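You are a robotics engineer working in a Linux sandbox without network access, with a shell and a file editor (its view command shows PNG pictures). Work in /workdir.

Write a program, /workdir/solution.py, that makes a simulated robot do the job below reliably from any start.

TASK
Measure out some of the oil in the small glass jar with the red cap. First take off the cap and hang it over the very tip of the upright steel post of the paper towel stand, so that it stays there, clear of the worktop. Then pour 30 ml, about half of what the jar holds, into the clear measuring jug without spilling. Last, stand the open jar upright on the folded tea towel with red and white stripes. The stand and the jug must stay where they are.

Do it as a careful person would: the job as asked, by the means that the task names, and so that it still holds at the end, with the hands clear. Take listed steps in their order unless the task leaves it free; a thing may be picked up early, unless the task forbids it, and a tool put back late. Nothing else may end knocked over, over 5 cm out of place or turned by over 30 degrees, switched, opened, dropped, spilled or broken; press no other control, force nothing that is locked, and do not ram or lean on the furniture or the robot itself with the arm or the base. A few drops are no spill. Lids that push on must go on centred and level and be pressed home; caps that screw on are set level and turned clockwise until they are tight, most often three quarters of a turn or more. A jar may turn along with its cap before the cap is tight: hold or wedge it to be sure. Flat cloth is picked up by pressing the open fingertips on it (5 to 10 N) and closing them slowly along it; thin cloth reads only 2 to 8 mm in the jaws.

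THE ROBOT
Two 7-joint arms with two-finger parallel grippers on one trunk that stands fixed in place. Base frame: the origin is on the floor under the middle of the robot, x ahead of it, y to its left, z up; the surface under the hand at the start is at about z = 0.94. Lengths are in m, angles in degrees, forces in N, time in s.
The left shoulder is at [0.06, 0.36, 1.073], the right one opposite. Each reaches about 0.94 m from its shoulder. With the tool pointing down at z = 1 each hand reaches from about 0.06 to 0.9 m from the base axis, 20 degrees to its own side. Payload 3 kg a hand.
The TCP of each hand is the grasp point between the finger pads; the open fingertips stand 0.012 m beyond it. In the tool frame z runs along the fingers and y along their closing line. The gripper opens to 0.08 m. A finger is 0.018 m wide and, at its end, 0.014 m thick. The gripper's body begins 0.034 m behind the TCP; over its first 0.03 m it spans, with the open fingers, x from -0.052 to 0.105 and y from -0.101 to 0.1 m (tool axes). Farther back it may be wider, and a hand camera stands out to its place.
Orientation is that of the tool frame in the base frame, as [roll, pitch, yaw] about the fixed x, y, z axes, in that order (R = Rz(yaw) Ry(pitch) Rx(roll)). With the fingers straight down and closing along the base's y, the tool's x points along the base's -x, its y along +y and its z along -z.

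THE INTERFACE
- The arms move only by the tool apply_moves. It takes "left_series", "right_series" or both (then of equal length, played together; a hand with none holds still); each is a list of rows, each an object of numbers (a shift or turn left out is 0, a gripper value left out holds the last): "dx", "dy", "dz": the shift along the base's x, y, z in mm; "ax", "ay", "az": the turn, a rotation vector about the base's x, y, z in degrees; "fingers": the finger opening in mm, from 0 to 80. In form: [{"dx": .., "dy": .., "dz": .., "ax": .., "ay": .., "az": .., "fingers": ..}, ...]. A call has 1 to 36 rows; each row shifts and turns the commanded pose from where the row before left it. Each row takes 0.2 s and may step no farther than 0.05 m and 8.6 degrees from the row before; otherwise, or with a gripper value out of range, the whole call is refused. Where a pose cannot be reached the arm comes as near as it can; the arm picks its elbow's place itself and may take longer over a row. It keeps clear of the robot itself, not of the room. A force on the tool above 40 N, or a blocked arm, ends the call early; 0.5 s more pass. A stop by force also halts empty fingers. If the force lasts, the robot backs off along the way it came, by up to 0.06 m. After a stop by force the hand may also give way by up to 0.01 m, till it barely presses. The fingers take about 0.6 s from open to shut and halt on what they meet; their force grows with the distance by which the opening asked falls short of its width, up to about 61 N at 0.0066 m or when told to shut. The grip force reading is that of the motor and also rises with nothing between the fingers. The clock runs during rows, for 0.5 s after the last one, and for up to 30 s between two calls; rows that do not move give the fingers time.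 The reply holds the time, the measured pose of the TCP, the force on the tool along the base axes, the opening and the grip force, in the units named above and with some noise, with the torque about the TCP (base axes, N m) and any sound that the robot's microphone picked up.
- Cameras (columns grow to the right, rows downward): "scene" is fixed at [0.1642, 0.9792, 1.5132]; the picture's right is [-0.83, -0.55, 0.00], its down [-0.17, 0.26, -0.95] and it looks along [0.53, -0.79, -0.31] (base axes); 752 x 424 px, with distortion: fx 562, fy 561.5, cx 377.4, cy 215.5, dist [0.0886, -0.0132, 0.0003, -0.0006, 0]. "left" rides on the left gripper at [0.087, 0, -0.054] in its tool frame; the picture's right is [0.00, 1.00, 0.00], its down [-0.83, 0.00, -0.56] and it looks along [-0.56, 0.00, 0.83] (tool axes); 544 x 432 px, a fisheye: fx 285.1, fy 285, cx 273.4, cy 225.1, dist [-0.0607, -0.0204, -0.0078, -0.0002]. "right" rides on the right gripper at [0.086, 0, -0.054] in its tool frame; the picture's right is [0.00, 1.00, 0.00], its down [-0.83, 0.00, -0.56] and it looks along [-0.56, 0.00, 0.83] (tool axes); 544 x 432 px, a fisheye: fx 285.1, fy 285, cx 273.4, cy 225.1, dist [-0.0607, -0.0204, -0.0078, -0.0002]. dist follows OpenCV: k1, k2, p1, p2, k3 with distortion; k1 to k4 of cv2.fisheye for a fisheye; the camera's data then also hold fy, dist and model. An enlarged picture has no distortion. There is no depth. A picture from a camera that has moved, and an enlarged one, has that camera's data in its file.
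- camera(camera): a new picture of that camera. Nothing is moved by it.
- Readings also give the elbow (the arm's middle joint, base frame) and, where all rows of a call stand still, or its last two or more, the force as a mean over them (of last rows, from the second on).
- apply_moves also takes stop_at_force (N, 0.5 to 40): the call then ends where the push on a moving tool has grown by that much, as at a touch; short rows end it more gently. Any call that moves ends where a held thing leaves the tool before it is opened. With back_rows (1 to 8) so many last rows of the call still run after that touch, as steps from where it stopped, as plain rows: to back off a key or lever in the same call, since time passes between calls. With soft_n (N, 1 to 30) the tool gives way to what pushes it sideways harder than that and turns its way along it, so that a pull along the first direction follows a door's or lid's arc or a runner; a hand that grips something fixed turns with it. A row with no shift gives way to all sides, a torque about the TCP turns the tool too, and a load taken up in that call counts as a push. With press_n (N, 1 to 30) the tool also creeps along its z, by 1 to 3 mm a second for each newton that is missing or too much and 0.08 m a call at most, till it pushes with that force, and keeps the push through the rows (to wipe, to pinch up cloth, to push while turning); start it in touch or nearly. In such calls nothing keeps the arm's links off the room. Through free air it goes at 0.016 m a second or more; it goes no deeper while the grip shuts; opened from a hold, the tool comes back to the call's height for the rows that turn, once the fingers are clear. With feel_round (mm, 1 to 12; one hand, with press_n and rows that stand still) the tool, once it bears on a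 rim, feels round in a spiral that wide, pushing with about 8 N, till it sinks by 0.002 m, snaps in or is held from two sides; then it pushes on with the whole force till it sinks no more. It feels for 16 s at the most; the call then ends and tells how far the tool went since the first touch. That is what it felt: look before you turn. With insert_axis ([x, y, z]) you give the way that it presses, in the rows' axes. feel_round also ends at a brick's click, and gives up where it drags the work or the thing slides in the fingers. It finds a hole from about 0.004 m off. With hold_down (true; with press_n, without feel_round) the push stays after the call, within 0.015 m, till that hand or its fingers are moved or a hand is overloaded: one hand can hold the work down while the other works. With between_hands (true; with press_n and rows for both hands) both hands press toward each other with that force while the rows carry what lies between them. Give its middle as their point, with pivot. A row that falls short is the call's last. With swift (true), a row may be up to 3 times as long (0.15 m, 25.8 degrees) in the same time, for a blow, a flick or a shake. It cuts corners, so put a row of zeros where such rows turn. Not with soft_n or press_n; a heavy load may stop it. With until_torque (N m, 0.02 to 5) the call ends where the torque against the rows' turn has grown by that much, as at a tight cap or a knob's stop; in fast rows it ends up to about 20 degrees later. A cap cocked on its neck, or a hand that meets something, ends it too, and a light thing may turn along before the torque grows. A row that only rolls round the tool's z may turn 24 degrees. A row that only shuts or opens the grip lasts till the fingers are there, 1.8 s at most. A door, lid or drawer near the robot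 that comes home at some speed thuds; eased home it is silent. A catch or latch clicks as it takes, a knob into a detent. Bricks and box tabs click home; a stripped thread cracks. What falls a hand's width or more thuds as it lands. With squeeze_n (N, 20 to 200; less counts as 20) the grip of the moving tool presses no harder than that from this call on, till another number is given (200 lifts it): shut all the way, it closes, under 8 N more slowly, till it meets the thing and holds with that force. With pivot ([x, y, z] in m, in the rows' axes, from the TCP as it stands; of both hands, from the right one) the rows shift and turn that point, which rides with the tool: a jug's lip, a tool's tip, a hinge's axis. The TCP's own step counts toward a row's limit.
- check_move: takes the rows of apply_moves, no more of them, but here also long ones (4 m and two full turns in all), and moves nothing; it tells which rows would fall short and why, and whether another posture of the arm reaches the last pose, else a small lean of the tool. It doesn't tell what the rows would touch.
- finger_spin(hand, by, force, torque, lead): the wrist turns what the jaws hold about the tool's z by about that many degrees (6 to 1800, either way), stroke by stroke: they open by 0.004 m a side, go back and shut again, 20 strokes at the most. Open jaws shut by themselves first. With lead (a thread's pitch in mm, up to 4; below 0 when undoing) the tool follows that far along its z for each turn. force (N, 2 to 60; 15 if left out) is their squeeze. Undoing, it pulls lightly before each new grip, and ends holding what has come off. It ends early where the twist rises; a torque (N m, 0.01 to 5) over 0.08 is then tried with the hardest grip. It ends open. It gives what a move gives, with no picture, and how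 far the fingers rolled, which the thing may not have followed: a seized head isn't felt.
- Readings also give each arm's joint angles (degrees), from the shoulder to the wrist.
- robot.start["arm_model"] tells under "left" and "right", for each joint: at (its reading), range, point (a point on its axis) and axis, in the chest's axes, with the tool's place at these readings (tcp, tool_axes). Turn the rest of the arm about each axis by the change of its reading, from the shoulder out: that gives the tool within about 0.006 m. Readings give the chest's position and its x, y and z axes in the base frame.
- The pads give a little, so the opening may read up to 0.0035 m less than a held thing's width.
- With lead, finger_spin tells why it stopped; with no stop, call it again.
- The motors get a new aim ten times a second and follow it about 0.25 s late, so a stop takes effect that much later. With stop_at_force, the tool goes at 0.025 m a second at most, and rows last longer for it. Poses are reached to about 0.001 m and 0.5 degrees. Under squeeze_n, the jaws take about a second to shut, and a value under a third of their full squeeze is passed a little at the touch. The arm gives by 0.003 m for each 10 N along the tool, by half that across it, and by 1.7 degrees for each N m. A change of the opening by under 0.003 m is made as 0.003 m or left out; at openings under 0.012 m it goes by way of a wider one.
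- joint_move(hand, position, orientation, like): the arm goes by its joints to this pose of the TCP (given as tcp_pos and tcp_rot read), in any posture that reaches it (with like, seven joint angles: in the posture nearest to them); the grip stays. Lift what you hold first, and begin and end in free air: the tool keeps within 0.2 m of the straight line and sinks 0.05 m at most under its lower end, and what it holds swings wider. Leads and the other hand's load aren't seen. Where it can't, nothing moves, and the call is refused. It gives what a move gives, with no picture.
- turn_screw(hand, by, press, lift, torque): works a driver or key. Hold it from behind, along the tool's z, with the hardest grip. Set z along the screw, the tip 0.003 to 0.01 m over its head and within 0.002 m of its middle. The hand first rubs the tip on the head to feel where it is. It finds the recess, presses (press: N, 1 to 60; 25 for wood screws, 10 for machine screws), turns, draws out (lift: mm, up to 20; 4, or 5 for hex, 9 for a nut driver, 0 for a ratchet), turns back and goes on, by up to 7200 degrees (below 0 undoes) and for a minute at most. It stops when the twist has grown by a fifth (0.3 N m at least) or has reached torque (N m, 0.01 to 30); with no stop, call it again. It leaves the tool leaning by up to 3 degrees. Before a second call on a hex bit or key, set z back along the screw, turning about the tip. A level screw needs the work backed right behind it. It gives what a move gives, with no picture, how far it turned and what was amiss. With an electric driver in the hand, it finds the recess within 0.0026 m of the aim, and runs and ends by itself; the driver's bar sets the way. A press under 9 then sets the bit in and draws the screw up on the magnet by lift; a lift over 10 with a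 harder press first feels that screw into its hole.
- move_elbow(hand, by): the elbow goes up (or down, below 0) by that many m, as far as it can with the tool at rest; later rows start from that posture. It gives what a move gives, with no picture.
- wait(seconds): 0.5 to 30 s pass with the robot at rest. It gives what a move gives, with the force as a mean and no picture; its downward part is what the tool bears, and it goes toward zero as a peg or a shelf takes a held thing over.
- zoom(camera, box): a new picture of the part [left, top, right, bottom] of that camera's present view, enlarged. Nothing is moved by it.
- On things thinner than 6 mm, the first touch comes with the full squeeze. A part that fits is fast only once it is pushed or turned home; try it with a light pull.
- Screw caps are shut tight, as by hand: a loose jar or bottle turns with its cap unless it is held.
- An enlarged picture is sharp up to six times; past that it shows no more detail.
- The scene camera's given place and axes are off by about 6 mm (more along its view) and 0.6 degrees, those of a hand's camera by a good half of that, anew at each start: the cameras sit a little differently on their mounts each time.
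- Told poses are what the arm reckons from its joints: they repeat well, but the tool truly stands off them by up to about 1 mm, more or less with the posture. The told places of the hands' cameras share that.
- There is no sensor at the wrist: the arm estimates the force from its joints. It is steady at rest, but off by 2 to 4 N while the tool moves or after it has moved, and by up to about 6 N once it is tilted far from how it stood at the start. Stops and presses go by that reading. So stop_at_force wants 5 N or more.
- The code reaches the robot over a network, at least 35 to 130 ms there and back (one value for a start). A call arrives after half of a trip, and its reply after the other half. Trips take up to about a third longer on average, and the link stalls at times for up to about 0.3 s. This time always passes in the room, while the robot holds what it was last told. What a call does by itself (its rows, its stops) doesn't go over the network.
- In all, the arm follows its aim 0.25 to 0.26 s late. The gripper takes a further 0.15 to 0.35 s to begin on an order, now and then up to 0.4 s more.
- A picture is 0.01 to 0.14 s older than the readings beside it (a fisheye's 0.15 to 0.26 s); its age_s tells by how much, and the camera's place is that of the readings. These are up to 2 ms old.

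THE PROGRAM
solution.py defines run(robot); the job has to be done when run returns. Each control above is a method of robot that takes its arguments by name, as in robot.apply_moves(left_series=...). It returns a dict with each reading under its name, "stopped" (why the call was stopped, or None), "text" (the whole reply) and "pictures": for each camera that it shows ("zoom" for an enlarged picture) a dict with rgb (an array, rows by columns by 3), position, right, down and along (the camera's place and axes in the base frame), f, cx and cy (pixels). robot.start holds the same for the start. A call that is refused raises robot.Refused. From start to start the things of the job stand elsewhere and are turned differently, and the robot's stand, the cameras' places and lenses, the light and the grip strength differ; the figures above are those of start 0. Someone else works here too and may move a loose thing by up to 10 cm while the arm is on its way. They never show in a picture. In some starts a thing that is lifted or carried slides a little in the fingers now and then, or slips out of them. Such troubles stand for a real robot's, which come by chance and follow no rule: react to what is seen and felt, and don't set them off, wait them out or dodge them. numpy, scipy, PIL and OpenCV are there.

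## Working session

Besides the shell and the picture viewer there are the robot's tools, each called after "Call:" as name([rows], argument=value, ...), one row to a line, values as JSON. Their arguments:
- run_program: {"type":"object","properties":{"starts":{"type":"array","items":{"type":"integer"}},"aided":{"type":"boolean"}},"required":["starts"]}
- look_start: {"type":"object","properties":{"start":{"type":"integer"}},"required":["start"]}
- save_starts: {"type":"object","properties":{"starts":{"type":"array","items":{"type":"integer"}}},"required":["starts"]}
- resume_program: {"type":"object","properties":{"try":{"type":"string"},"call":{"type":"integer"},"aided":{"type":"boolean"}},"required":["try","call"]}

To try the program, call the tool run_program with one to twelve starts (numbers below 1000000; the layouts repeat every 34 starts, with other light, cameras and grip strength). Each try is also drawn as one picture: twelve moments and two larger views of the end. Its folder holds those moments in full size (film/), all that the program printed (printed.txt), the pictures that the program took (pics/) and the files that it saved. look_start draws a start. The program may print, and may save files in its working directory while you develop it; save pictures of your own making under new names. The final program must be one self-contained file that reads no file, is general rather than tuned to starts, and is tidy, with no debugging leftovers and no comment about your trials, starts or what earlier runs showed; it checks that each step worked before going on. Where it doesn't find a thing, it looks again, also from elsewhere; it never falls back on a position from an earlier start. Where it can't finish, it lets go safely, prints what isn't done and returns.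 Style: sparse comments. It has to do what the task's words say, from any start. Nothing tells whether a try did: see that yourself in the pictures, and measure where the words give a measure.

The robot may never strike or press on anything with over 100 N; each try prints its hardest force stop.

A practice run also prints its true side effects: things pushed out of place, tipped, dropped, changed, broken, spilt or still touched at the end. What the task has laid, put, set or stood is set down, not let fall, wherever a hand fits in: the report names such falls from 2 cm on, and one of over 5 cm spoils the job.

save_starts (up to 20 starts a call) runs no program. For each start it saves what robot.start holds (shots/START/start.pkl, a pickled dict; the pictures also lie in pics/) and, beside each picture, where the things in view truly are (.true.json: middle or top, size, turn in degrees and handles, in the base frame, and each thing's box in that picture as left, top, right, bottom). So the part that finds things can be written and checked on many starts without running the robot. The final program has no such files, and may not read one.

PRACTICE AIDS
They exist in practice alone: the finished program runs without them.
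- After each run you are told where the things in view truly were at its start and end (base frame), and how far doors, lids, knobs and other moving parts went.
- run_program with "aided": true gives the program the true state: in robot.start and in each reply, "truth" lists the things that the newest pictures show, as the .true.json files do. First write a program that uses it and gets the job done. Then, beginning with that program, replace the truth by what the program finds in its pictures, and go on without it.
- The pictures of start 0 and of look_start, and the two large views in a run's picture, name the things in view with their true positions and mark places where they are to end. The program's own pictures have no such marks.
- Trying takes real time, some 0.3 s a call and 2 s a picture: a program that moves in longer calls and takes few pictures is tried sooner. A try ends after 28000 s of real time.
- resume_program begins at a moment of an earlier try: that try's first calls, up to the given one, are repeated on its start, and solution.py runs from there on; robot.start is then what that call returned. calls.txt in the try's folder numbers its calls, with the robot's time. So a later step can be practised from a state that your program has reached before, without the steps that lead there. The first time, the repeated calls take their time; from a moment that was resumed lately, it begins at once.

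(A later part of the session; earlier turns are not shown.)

View /workdir/v/scene_0.jpg

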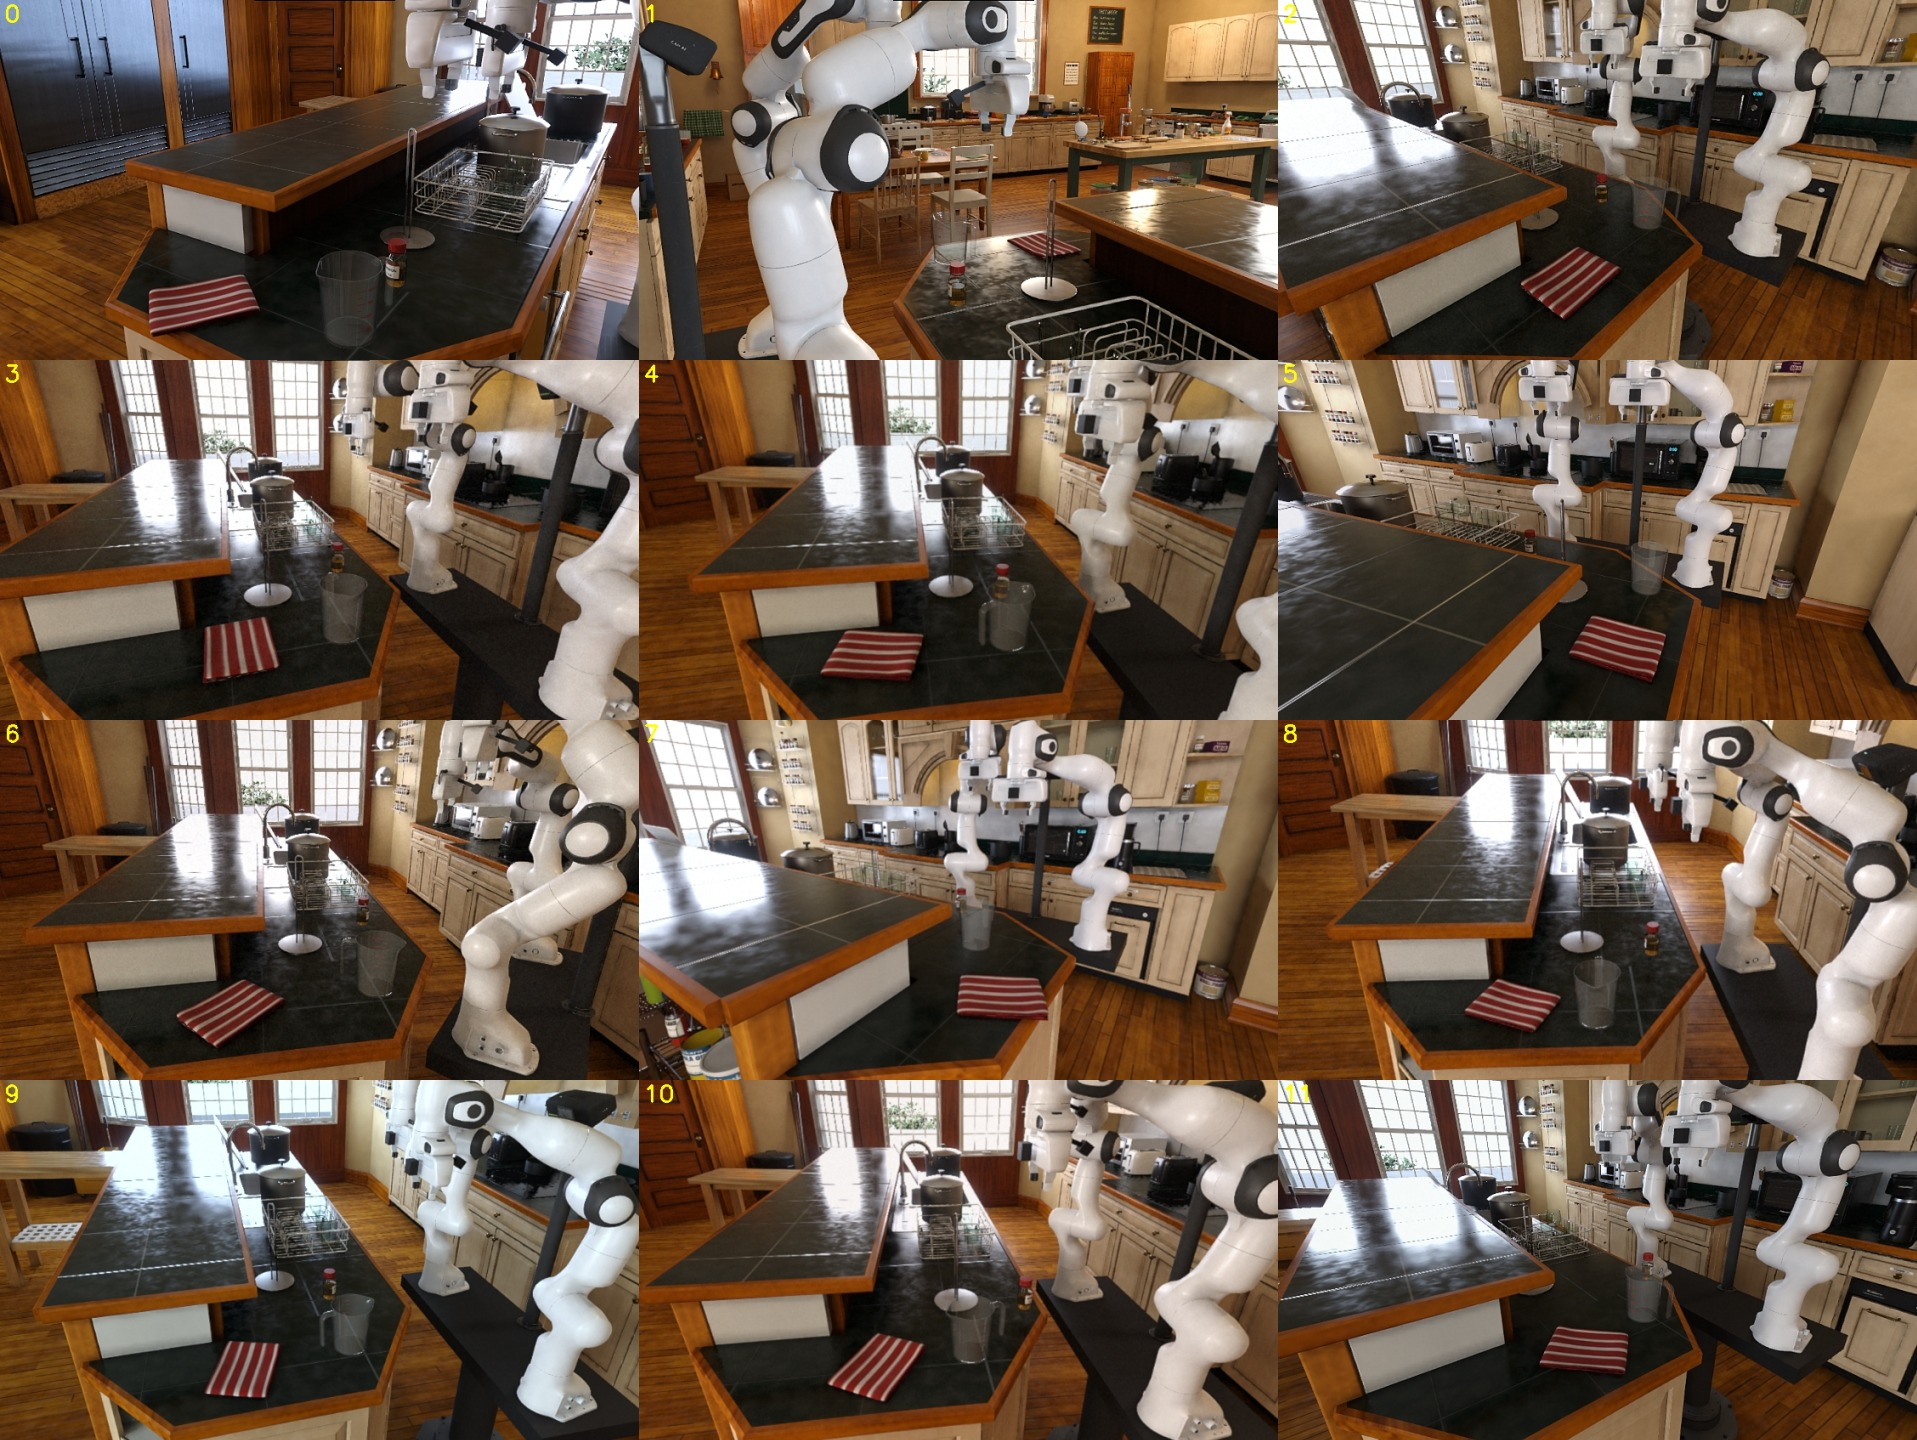

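View /workdir/v/left_0.jpg

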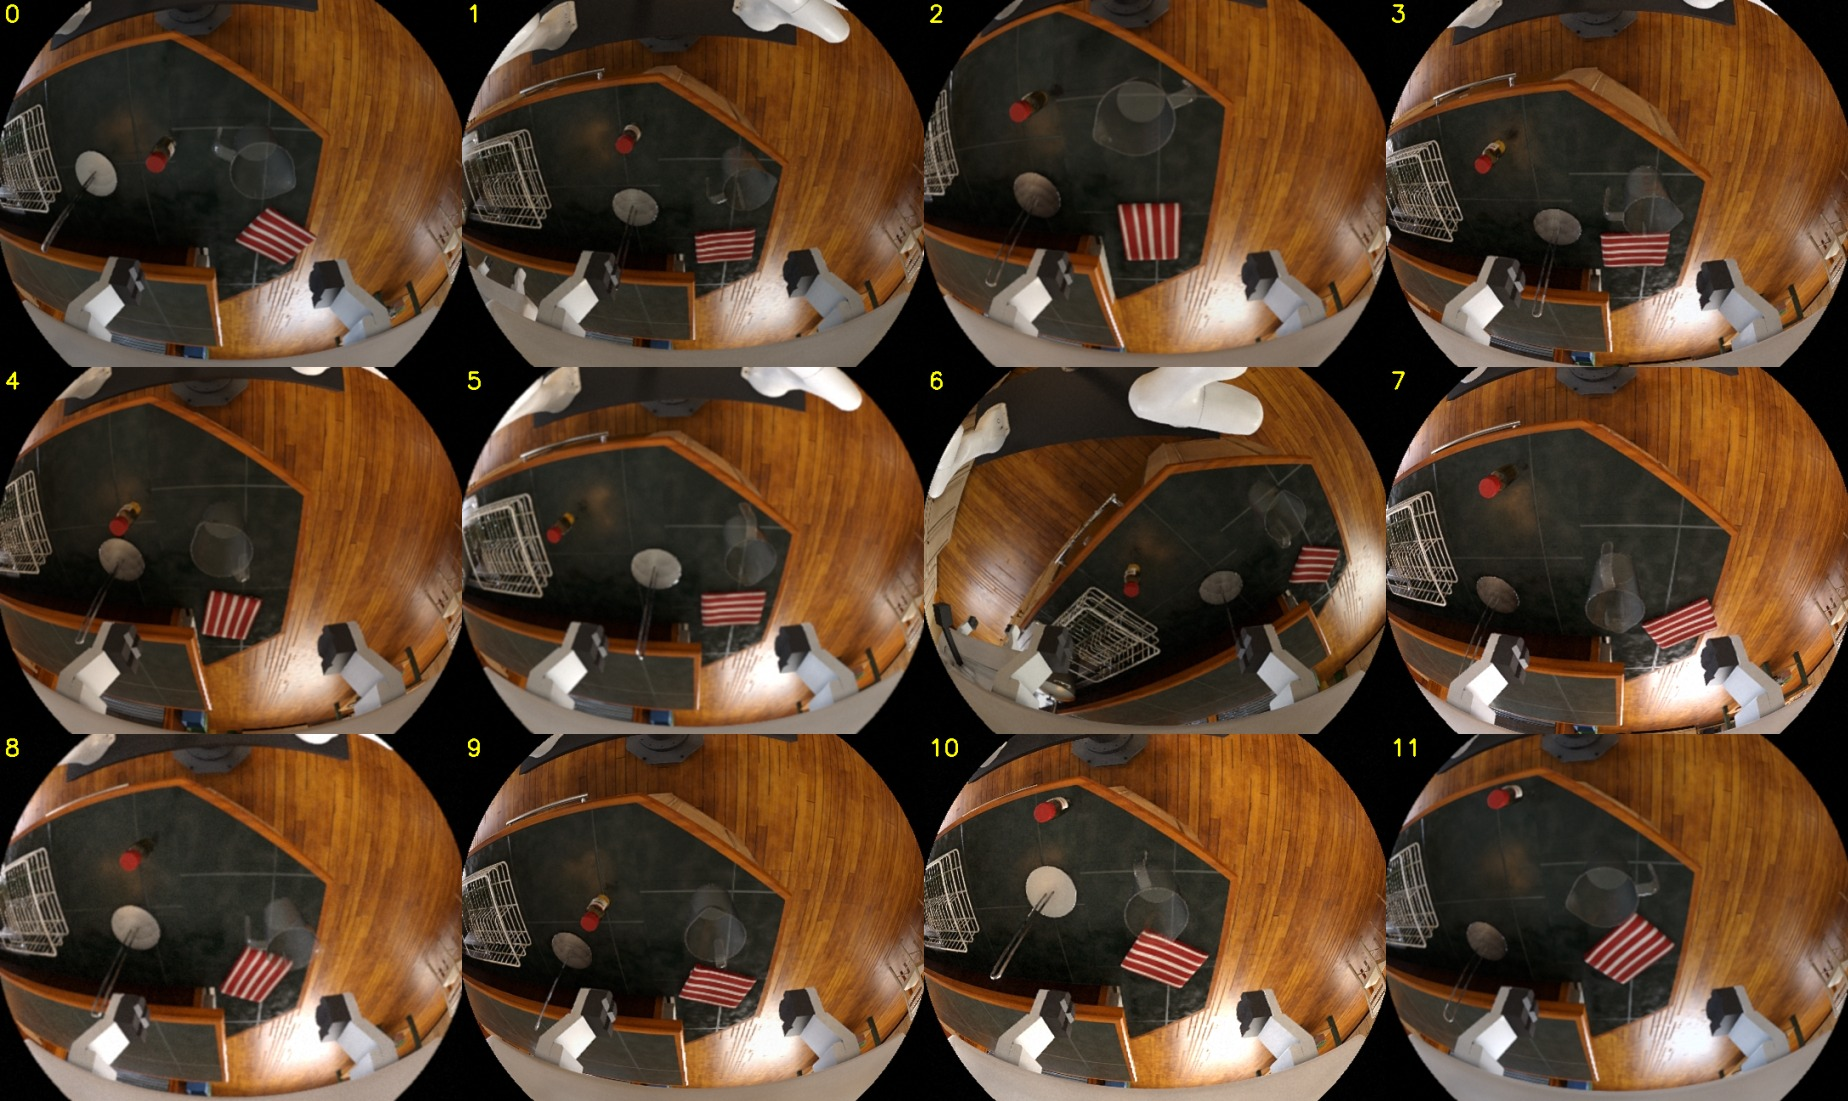

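View /workdir/v/right_12.jpg

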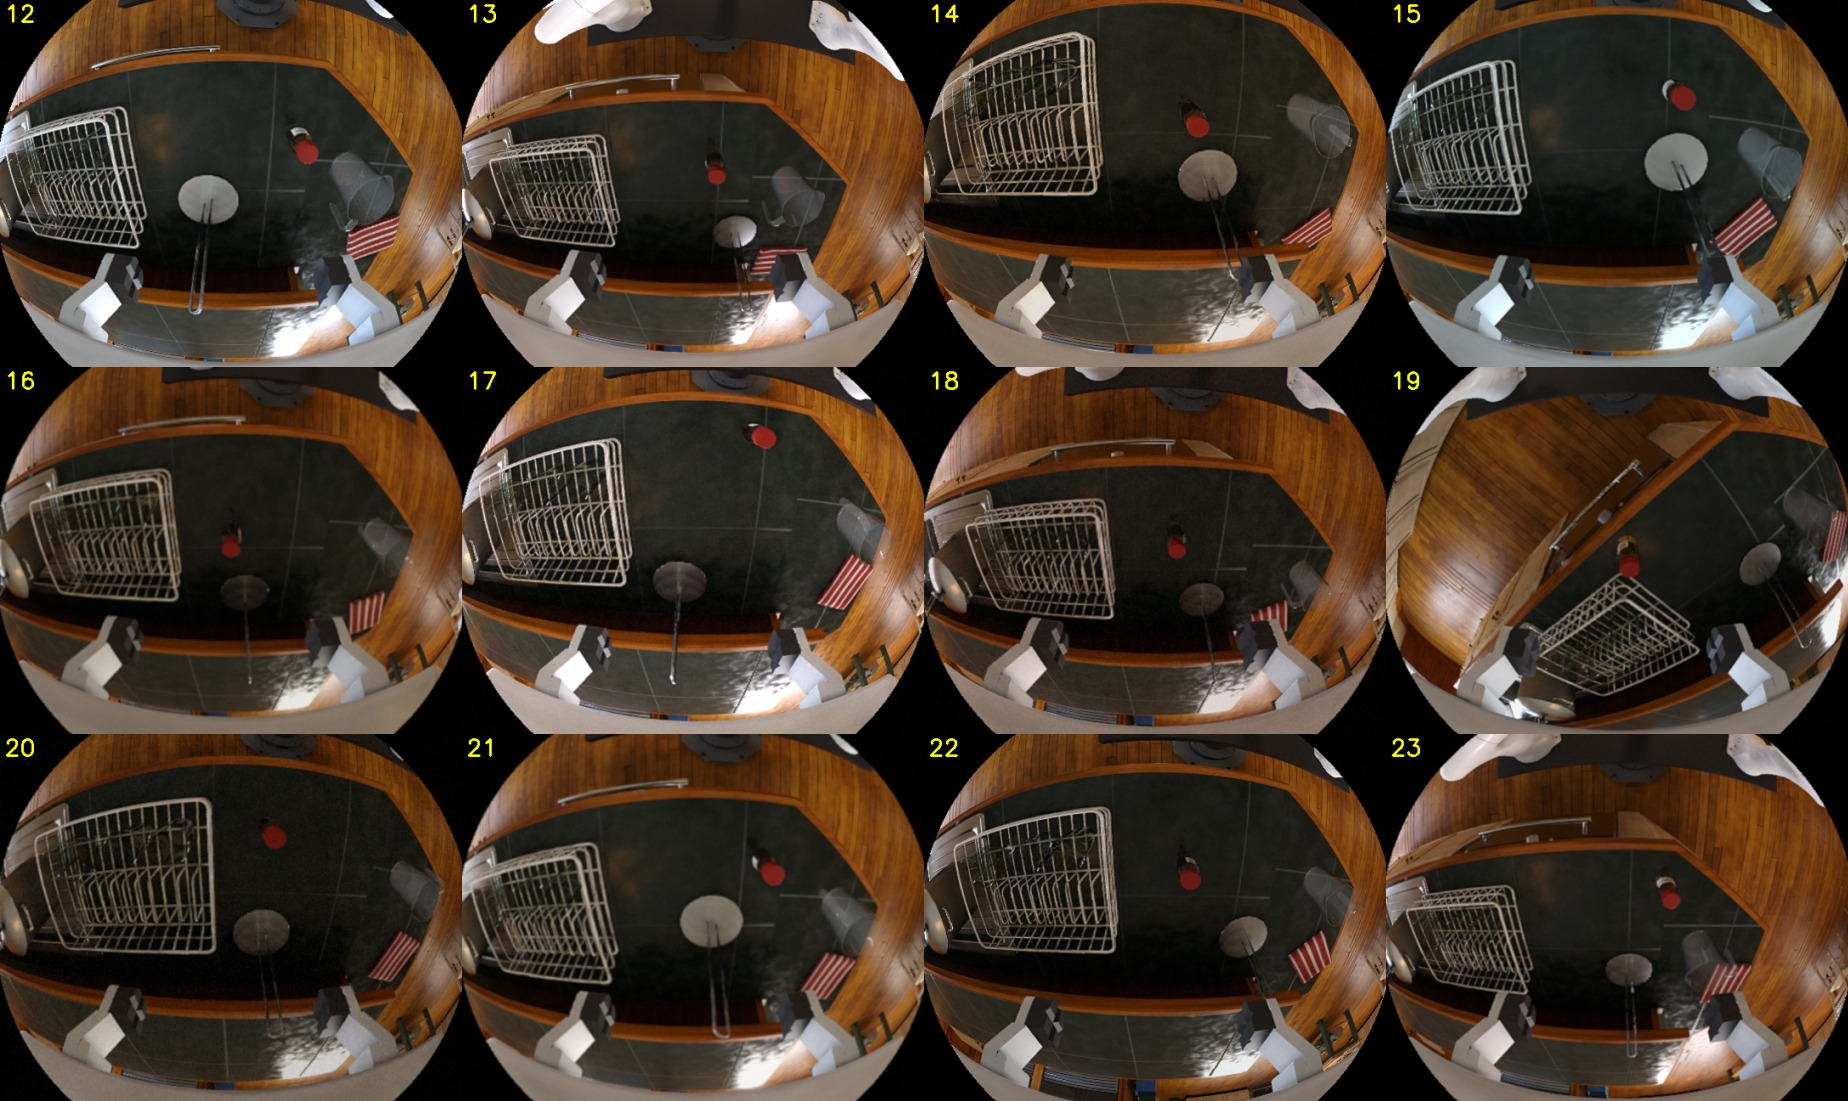

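View /workdir/v/scene_12.jpg

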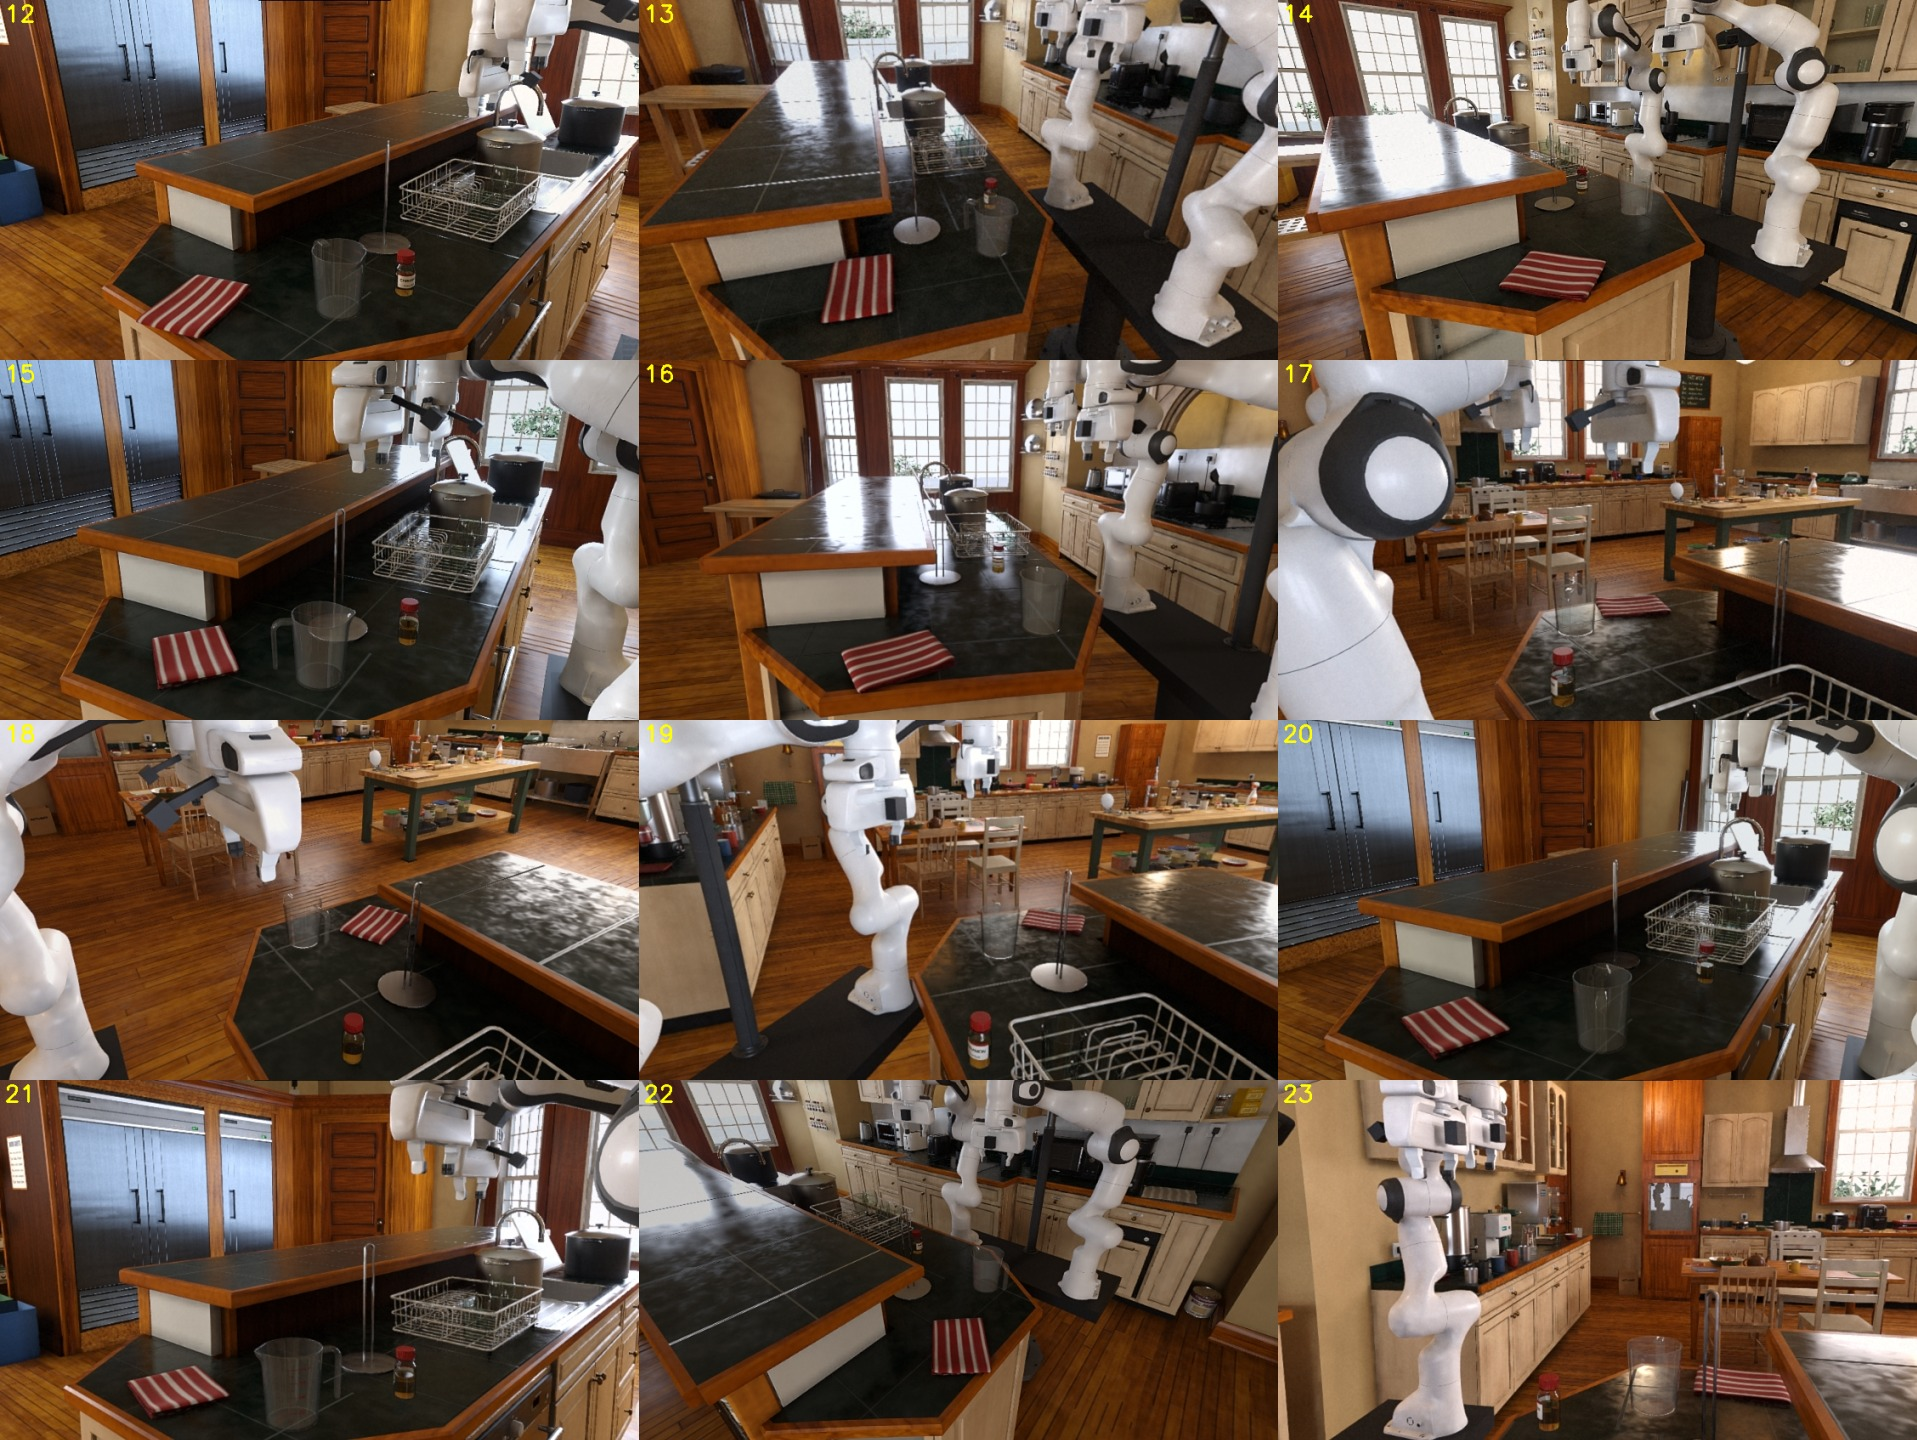

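View /workdir/v/right_24.jpg

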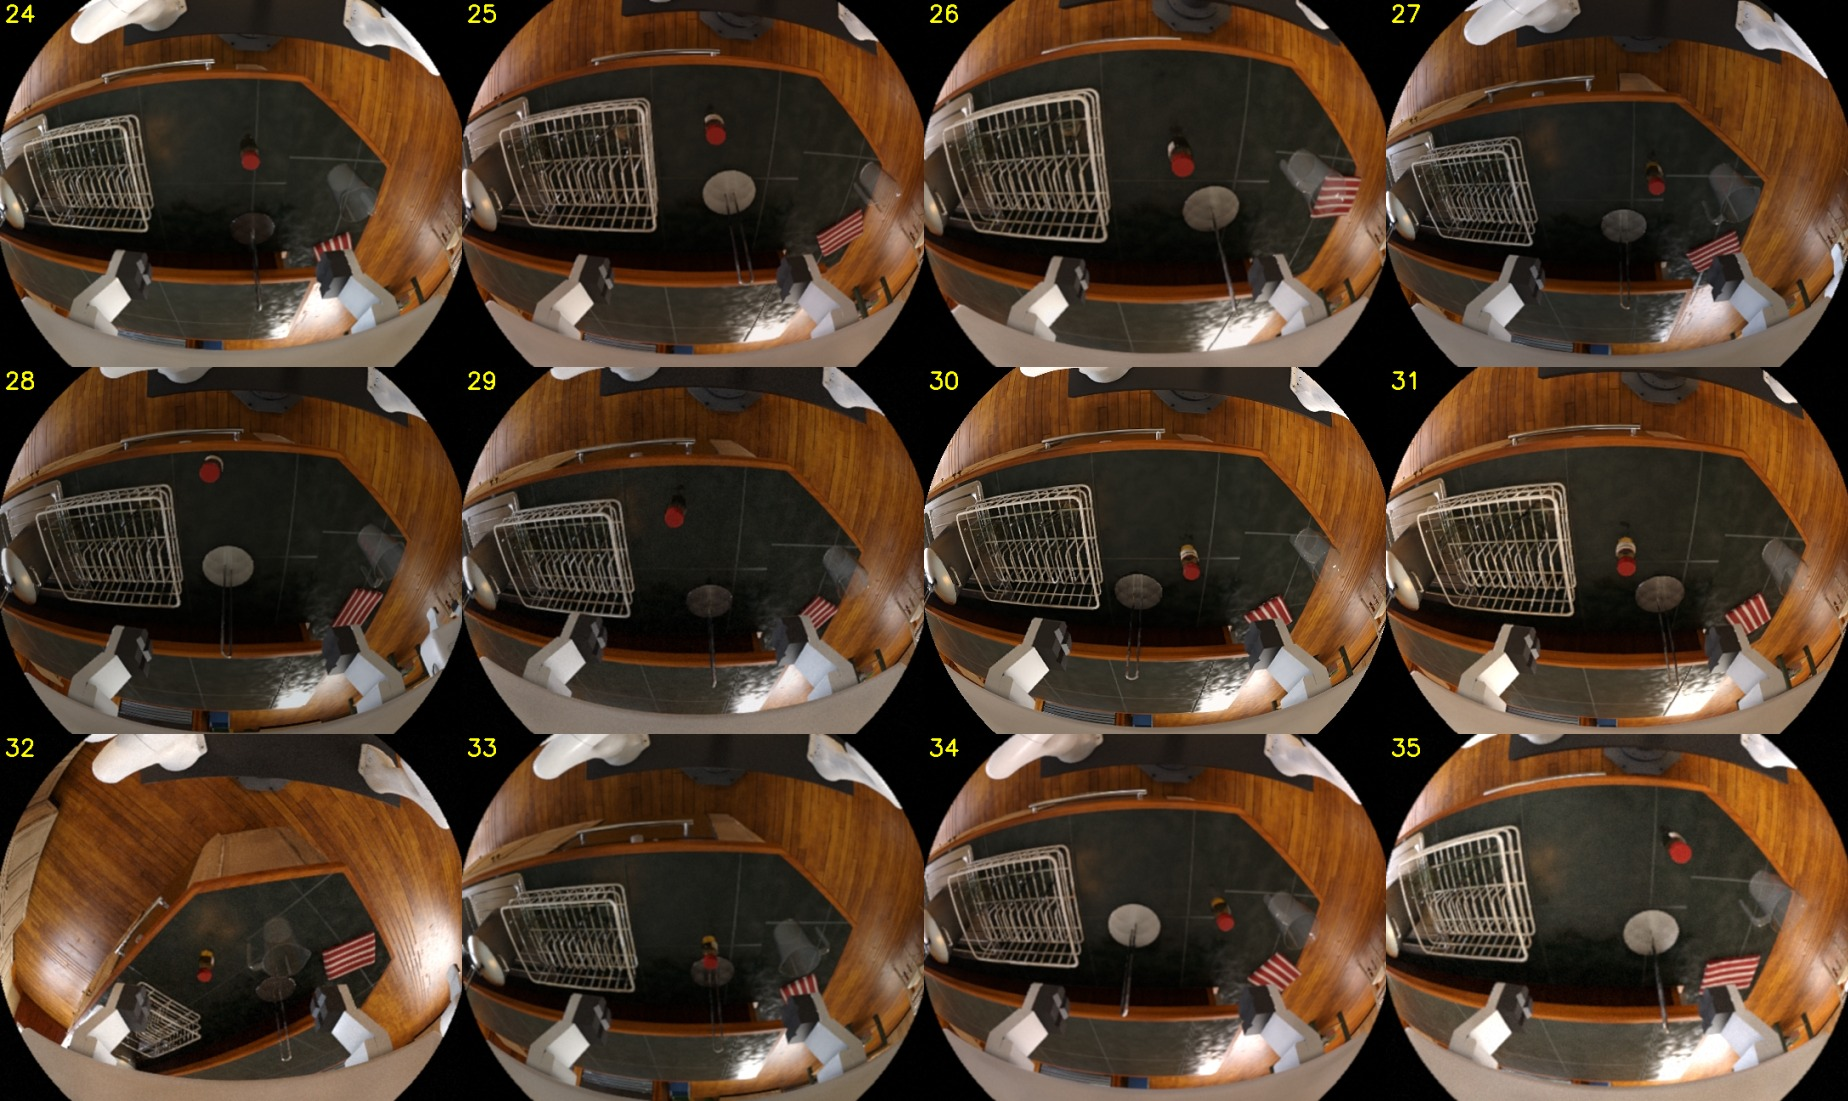

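```bash
cd /workdir; cat > lib0.py <<'E'
import numpy as np, cv2
from scipy.spatial.transform import Rotation as Rot
def unit(v):
    v=np.asarray(v,float); return v/np.linalg.norm(v)
def rotv(v): return Rot.from_rotvec(v).as_matrix()
def tool_R(az,pitch,cam_up=False):
    a,p=np.radians([az,pitch])
    z=np.array([np.cos(a)*np.cos(p),np.sin(a)*np.cos(p),-np.sin(p)])
    y=np.array([-np.sin(a),np.cos(a),0.])
    if cam_up: y=-y
    return np.column_stack([np.cross(y,z),y,z])
def eul(R): return Rot.from_matrix(R).as_euler('xyz',degrees=True).tolist()
def mat(e): return Rot.from_euler('xyz',e,degrees=True).as_matrix()
class Arm:
    def __init__(s,start,side):
        m=start['arm_model'][side]
        C=np.array(start['chest axes']).T; c=np.array(start['chest position'])
        s.at=np.radians(m['at']); s.lim=np.radians(m['range'])
        s.pt=np.array(m['point'])@C.T+c; s.ax=np.array(m['axis'])@C.T; s.ax/=np.linalg.norm(s.ax,axis=1)[:,None]
        s.tcp=C@np.array(m['tcp'])+c; s.R=C@np.array(m['tool_axes']).T
    def fk(s,q):
        R=np.eye(3); t=np.zeros(3); P=[];A=[]
        for i in range(7):
            P.append(R@s.pt[i]+t); A.append(R@s.ax[i])
            r=rotv(s.ax[i]*(q[i]-s.at[i])); t=R@(s.pt[i]-r@s.pt[i])+t; R=R@r
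        return R@s.tcp+t,R@s.R,np.array(P),np.array(A)
    def ik(s,p,R,q0,n=100):
        q=np.array(q0,float)
        for _ in range(n):
            t,Q,P,A=s.fk(q)
            e=np.r_[p-t,0.3*Rot.from_matrix(R@Q.T).as_rotvec()]
            if np.linalg.norm(e)<2e-4: return q
            J=np.vstack([np.cross(A,t-P).T,0.3*A.T])
            d=J.T@np.linalg.solve(J@J.T+1e-4*np.eye(6),e)
            q=np.clip(q+d*min(1,0.3/np.abs(d).max()),s.lim[:,0]+.03,s.lim[:,1]-.03)
        return None
E
python3 - <<'E'
import pickle,numpy as np
from lib0 import *
np.set_printoptions(precision=4,suppress=True)
d0=pickle.load(open('shots/0/start.pkl','rb'))
for side in ['left','right']:
    a=Arm(d0,side)
    print(a.fk(np.radians([0,0,0,0,0,180,0])))
    for s in range(1,8):
        d=pickle.load(open(f'shots/{s}/start.pkl','rb'))
        t,R,P,A=a.fk(np.radians(d[side+'_joint angles']))
        print(s,t-d[side+'_tcp_pos'],d[side+'_joint angles'],d['chest position'],d['chest axes'][0])
E
```

```text
(array([0.1482, 0.3599, 1.5659]), array([[-1.    ,  0.0004, -0.    ],
       [ 0.0004,  1.    ,  0.0001],
       [ 0.    ,  0.0001, -1.    ]]), array([[0.0601, 0.36  , 1.073 ],
       [0.0601, 0.36  , 1.073 ],
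       [0.0602, 0.3599, 1.389 ],
       [0.1427, 0.3599, 1.389 ],
       [0.0602, 0.3599, 1.7729],
       [0.0602, 0.3599, 1.7729],
       [0.1482, 0.3599, 1.6659]]), array([[ 0.    ,  0.    , -1.    ],
       [ 0.0003,  1.    ,  0.    ],
       [-0.0001, -0.    , -1.    ],
       [ 0.0003,  1.    ,  0.    ],
       [-0.0001,  0.0001, -1.    ],
       [ 0.0004,  1.    ,  0.0001],
       [ 0.    , -0.0001,  1.    ]]))
1 [-0.0004 -0.0004 -0.0001] [29.4, -19.0, 7.7, 72.9, 3.1, 125.9, 38.4] [0.0001, -0.0001, 1.073] [1.0, -0.0004, 0.0]
2 [-0.0002 -0.0002  0.0006] [14.9, -13.2, 9.5, 87.5, 2.2, 105.4, 24.8] [0.0001, -0.0001, 1.0732] [1.0, 0.0, 0.0]
3 [-0.0003  0.      0.    ] [22.4, -13.3, 10.8, 79.4, 2.7, 113.6, 34.0] [-0.0002, 0.0001, 1.0732] [1.0, -0.0004, 0.0]
4 [-0.     -0.0001  0.    ] [21.5, -15.8, 9.6, 81.5, 2.9, 114.1, 31.9] [-0.0001, 0.0, 1.0729] [1.0, 0.0, 0.0]
5 [-0.0004 -0.0003 -0.0003] [29.4, -18.3, 9.4, 76.3, 3.4, 121.9, 40.1] [-0.0001, -0.0001, 1.0729] [1.0, -0.0004, 0.0]
6 [ 0.0003 -0.0003 -0.    ] [5.7, -43.6, 6.5, 87.3, 6.5, 136.0, 15.1] [0.0001, 0.0, 1.073] [1.0, 0.0002, 0.0]
7 [ 0.0005 -0.     -0.0006] [22.9, -8.2, 6.1, 82.5, 0.9, 105.7, 29.3] [-0.0, 0.0001, 1.073] [1.0, 0.0, 0.0]
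(array([ 0.1479, -0.3601,  1.566 ]), array([[-1.    ,  0.0004,  0.    ],
       [ 0.0004,  1.    ,  0.    ],
       [-0.    ,  0.    , -1.    ]]), array([[ 0.0599, -0.36  ,  1.073 ],
       [ 0.0599, -0.36  ,  1.073 ],
       [ 0.0598, -0.3601,  1.389 ],
       [ 0.1424, -0.3601,  1.389 ],
       [ 0.0599, -0.36  ,  1.7729],
       [ 0.0599, -0.36  ,  1.7729],
       [ 0.1479, -0.3601,  1.666 ]]), array([[ 0.    ,  0.    ,  1.    ],
       [ 0.0004,  1.    ,  0.    ],
       [-0.0001, -0.    ,  1.    ],
       [ 0.0003,  1.    ,  0.0001],
       [-0.0002, -0.0001,  1.    ],
       [ 0.0003,  1.    ,  0.    ],
       [ 0.    ,  0.    , -1.    ]]))
1 [ 0.0001  0.     -0.0006] [13.9, -10.5, 10.2, 79.6, 2.0, 110.7, 24.7] [0.0001, -0.0001, 1.073] [1.0, -0.0004, 0.0]
2 [-0.0002 -0.0002  0.0004] [18.8, -19.4, 8.9, 83.6, 3.3, 115.5, 28.6] [0.0001, -0.0001, 1.0732] [1.0, 0.0, 0.0]
3 [ 0.      0.0004 -0.0001] [6.9, -20.2, 6.5, 94.4, 2.3, 105.7, 13.6] [-0.0002, 0.0001, 1.0732] [1.0, -0.0004, 0.0]
4 [ 0.0001 -0.0006  0.0002] [27.9, -23.1, 5.4, 72.2, 2.8, 130.7, 34.7] [-0.0001, 0.0, 1.0729] [1.0, 0.0, 0.0]
5 [ 0.0004 -0.0003  0.0002] [15.2, -22.5, 6.2, 78.6, 2.8, 123.8, 22.6] [-0.0001, -0.0001, 1.0729] [1.0, -0.0004, 0.0]
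6 [ 0.0003 -0.0001 -0.0001] [49.0, -6.6, 5.6, 80.7, 0.6, 105.9, 54.6] [0.0001, 0.0, 1.073] [1.0, 0.0002, 0.0]
7 [-0.0001 -0.0008  0.0003] [32.0, -21.2, 6.1, 78.6, 2.6, 122.4, 39.1] [-0.0, 0.0001, 1.073] [1.0, 0.0, 0.0]
```

```bash
cd /workdir; cat > lib1.py <<'E'
class Bot:
    def __init__(s,robot):
        s.r=robot; s.last=robot.start; s.verbose=True
        s.truth={}
        s.note(robot.start)
    def note(s,r):
        if 'left_tcp_pos' in r: s.last=r
        for t in r.get('truth') or []:
            s.truth[t['name']]=t
        return r
    def call(s,name,**k):
        r=getattr(s.r,name)(**k); s.note(r)
        return r
    def pose(s,h): return np.array(s.last[h+'_tcp_pos']),mat(s.last[h+'_tcp_rot'])
    def q(s,h): return np.radians(s.last[h+'_joint angles'])
    def show(s,h,tag=''):
        l=s.last; print(tag,'t',l['time_s'],h,l[h+'_tcp_pos'],l[h+'_tcp_rot'],'F',l[h+'_contact_force'],'T',l[h+'_ft_torque'],'w',l[h+'_grip_width'],l[h+'_finger_force'],'q',l[h+'_joint angles'],'stop',l['stopped'])
    def move(s,h,p=None,R=None,step=.03,turn=6,**k):
        p0,R0=s.pose(h)
        d=np.zeros(3) if p is None else np.array(p)-p0
        w=np.zeros(3) if R is None else Rot.from_matrix(R@R0.T).as_rotvec(degrees=True)
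        n=max(1,int(np.ceil(max(np.linalg.norm(d)/step,np.linalg.norm(w)/turn))))
        row=dict(zip(['dx','dy','dz','ax','ay','az'],map(float,np.r_[d*1000,w]/n)))
        while n>0:
            r=s.call('apply_moves',**{h+'_series':[row]*min(n,36)},**k); n-=36
            if r['stopped']: break
        s.show(h,'move'); return r
    def grip(s,h,mm,**k):
        r=s.call('apply_moves',**{h+'_series':[{'fingers':mm}]+[{}]*2},**k); s.show(h,'grip'); return r
    def jm(s,h,p,R,like=None):
        k={} if like is None else {'like':[float(x) for x in like]}
        r=s.call('joint_move',hand=h,position=[float(x) for x in p],orientation=eul(R),**k); s.show(h,'jm'); return r
E
cat > e1.py <<'E'
def run(robot):
    b=Bot(robot)
    print(robot.start['truth'])
    jar=np.array(b.truth['spice jar']['centre']); st=np.array(b.truth['paper towel stand']['centre'])
    r=b.call('zoom',camera='scene',box=[430,270,500,350]); print(r['text']); print({k:v for k,v in r['pictures']['zoom'].items() if k!='rgb'}, r['pictures']['zoom']['rgb'].shape)
    b.call('zoom',camera='scene',box=[450,130,520,200])
    b.call('zoom',camera='scene',box=[460,0,680,130])
    b.call('zoom',camera='scene',box=[350,280,490,420])
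    r=b.move('left',[.35,.35,1.35]); print(r['text']); print(r.keys(), r['pictures'].keys())
    R=tool_R(20,50)
    b.move('right',[.4,0,1.25],R)
    b.move('right',[jar[0]-.06,jar[1]-.022,1.10],R)
    b.call('camera',camera='right')
    r=b.call('zoom',camera='right',box=[200,100,350,290]); print({k:v for k,v in r['pictures']['zoom'].items() if k!='rgb'}, r['pictures']['zoom']['rgb'].shape)
    b.call('zoom',camera='scene',box=[400,130,680,350])
    b.move('right',[.4,0,1.3],R)
    R=tool_R(0,40)
    b.move('right',[st[0]-.06,st[1],1.33],R)
    b.call('camera',camera='right')
    b.call('zoom',camera='right',box=[200,150,350,300])
    b.call('camera',camera='scene')
E
cat lib0.py lib1.py e1.py > solution.py
```

```text
(no output)
```

Call:
run_program(starts=[0], aided=true)

```text
start 0: the program ran to its end; ended at 12 s after 15 calls; force stops 0; side effects: none; picture: runs/003_start0/film.png
truly, at the start (base frame, m): spice jar middle [0.558, 0.074, 0.991], turned 145.0 degrees; lid middle [0.558, 0.074, 1.037], turned 145.0 degrees; paper towel stand middle [0.634, -0.161, 1.097], turned 150.0 degrees; measuring jug middle [0.55, 0.274, 1.012], turned -116.0 degrees; folded tea towel middle [0.87, 0.37, 0.948], turned 144.0 degrees
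truly, at the end (base frame, m): spice jar middle [0.558, 0.074, 0.991], turned 145.0 degrees; lid middle [0.558, 0.074, 1.037], turned 145.0 degrees; paper towel stand middle [0.634, -0.161, 1.097], turned 150.0 degrees; measuring jug middle [0.55, 0.274, 1.012], turned -116.0 degrees; folded tea towel middle [0.87, 0.37, 0.948], turned 144.0 degrees; drinking glass middle [0.447, -0.38, 1.022], turned 180.0 degrees
613, -0.9495]), 'along': array([ 0.5256, -0.7908, -0.3137]), 'f': 2972.2, 'cx': -85.0, 'cy': -287.4, 'age_s': 0.098} (421, 752, 3)
move t 2.2 left [0.3505, 0.3503, 1.3498] [-179.9, 0.0, 180.0] F [1.7, 0.4, -0.6] T [-0.07, 0.12, 0.23] w 0.08 0.0 q [7.2, -40.4, -2.9, 113.6, -1.8, 106.7, 4.5] stop None
time_s: 2.2
left_tcp_pos: [0.3505, 0.3503, 1.3498]
left_tcp_rot: [-179.9, 0.0, 180.0]
left_contact_force: [1.7, 0.4, -0.6]
left_ft_torque: [-0.07, 0.12, 0.23]
left_grip_width: 0.08
left_finger_force: 0.0
left_joint angles: [7.2, -40.4, -2.9, 113.6, -1.8, 106.7, 4.5]
left_elbow: [-0.0812, 0.3821, 1.367]
right_tcp_pos: [0.4068, -0.0625, 1.3735]
right_tcp_rot: [-180.0, 0.0, 179.9]
right_contact_force: [-1.3, -1.2, -1.8]
right_ft_torque: [0.1, -0.1, -0.05]
right_grip_width: 0.08
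right_finger_force: 0.0
right_joint angles: [30.4, -11.1, 8.6, 85.5, 1.7, 105.5, 39.3]
right_elbow: [0.07, -0.3399, 1.3992]
left joints allow a turn about the tool's z of: [330.0, -250.0]
chest position: [0.0002, -0.0002, 1.073]
chest axes: [[1.0, 0.0001, -0.0002], [-0.0001, 1.0, 0.0003], [0.0002, -0.0003, 1.0]]
dict_keys(['stopped', 'text', 'time_s', 'left_tcp_pos', 'left_tcp_rot', 'left_contact_force', 'left_ft_torque', 'left_grip_width', 'left_finger_force', 'left_joint angles', 'left_elbow', 'right_tcp_pos', 'right_tcp_rot', 'right_contact_force', 'right_ft_torque', 'right_grip_width', 'right_finger_force', 'right_joint angles', 'right_elbow', "left joints allow a turn about the tool's z of", 'chest position', 'chest axes', 'truth', 'pictures']) dict_keys([])
move t 4.3 right [0.4001, 0.0, 1.2501] [-179.8, 40.0, -159.9] F [-1.5, -1.7, -0.1] T [0.17, 0.07, 0.11] w 0.08 0.0 q [31.6, -31.3, 16.2, 135.5, -15.0, 39.9, 36.7] stop None
move t 6.5 right [0.4976, 0.0518, 1.1009] [-179.8, 40.0, -159.9] F [-1.5, -0.6, 0.5] T [0.12, 0.04, -0.17] w 0.08 0.1 q [16.8, -4.5, 25.7, 131.0, -40.1, 20.1, 57.1] stop None
{'position': array([0.4041, 0.0174, 1.0866]), 'right': array([-0.3407,  0.9401, -0.0028]), 'down': array([0.2557, 0.0956, 0.962 ]), 'along': array([ 0.9047,  0.327 , -0.273 ]), 'f': 742.4, 'cx': 266.9, 'cy': 366.1, 'age_s': 0.239} (544, 544, 3)
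move t 8.9 right [0.4008, -0.0002, 1.2993] [180.0, 40.0, -159.9] F [-1.2, -0.8, -0.2] T [0.05, -0.07, -0.01] w 0.08 0.1 q [31.5, -31.4, 15.8, 128.6, -12.7, 46.4, 33.5] stop None
move t 11.2 right [0.5745, -0.1606, 1.3294] [179.5, 49.9, 179.7] F [-1.8, -1.0, -0.6] T [0.2, 0.08, 0.07] w 0.08 0.0 q [13.8, -23.6, 8.5, 123.5, -24.4, 35.2, 37.4] stop None
```

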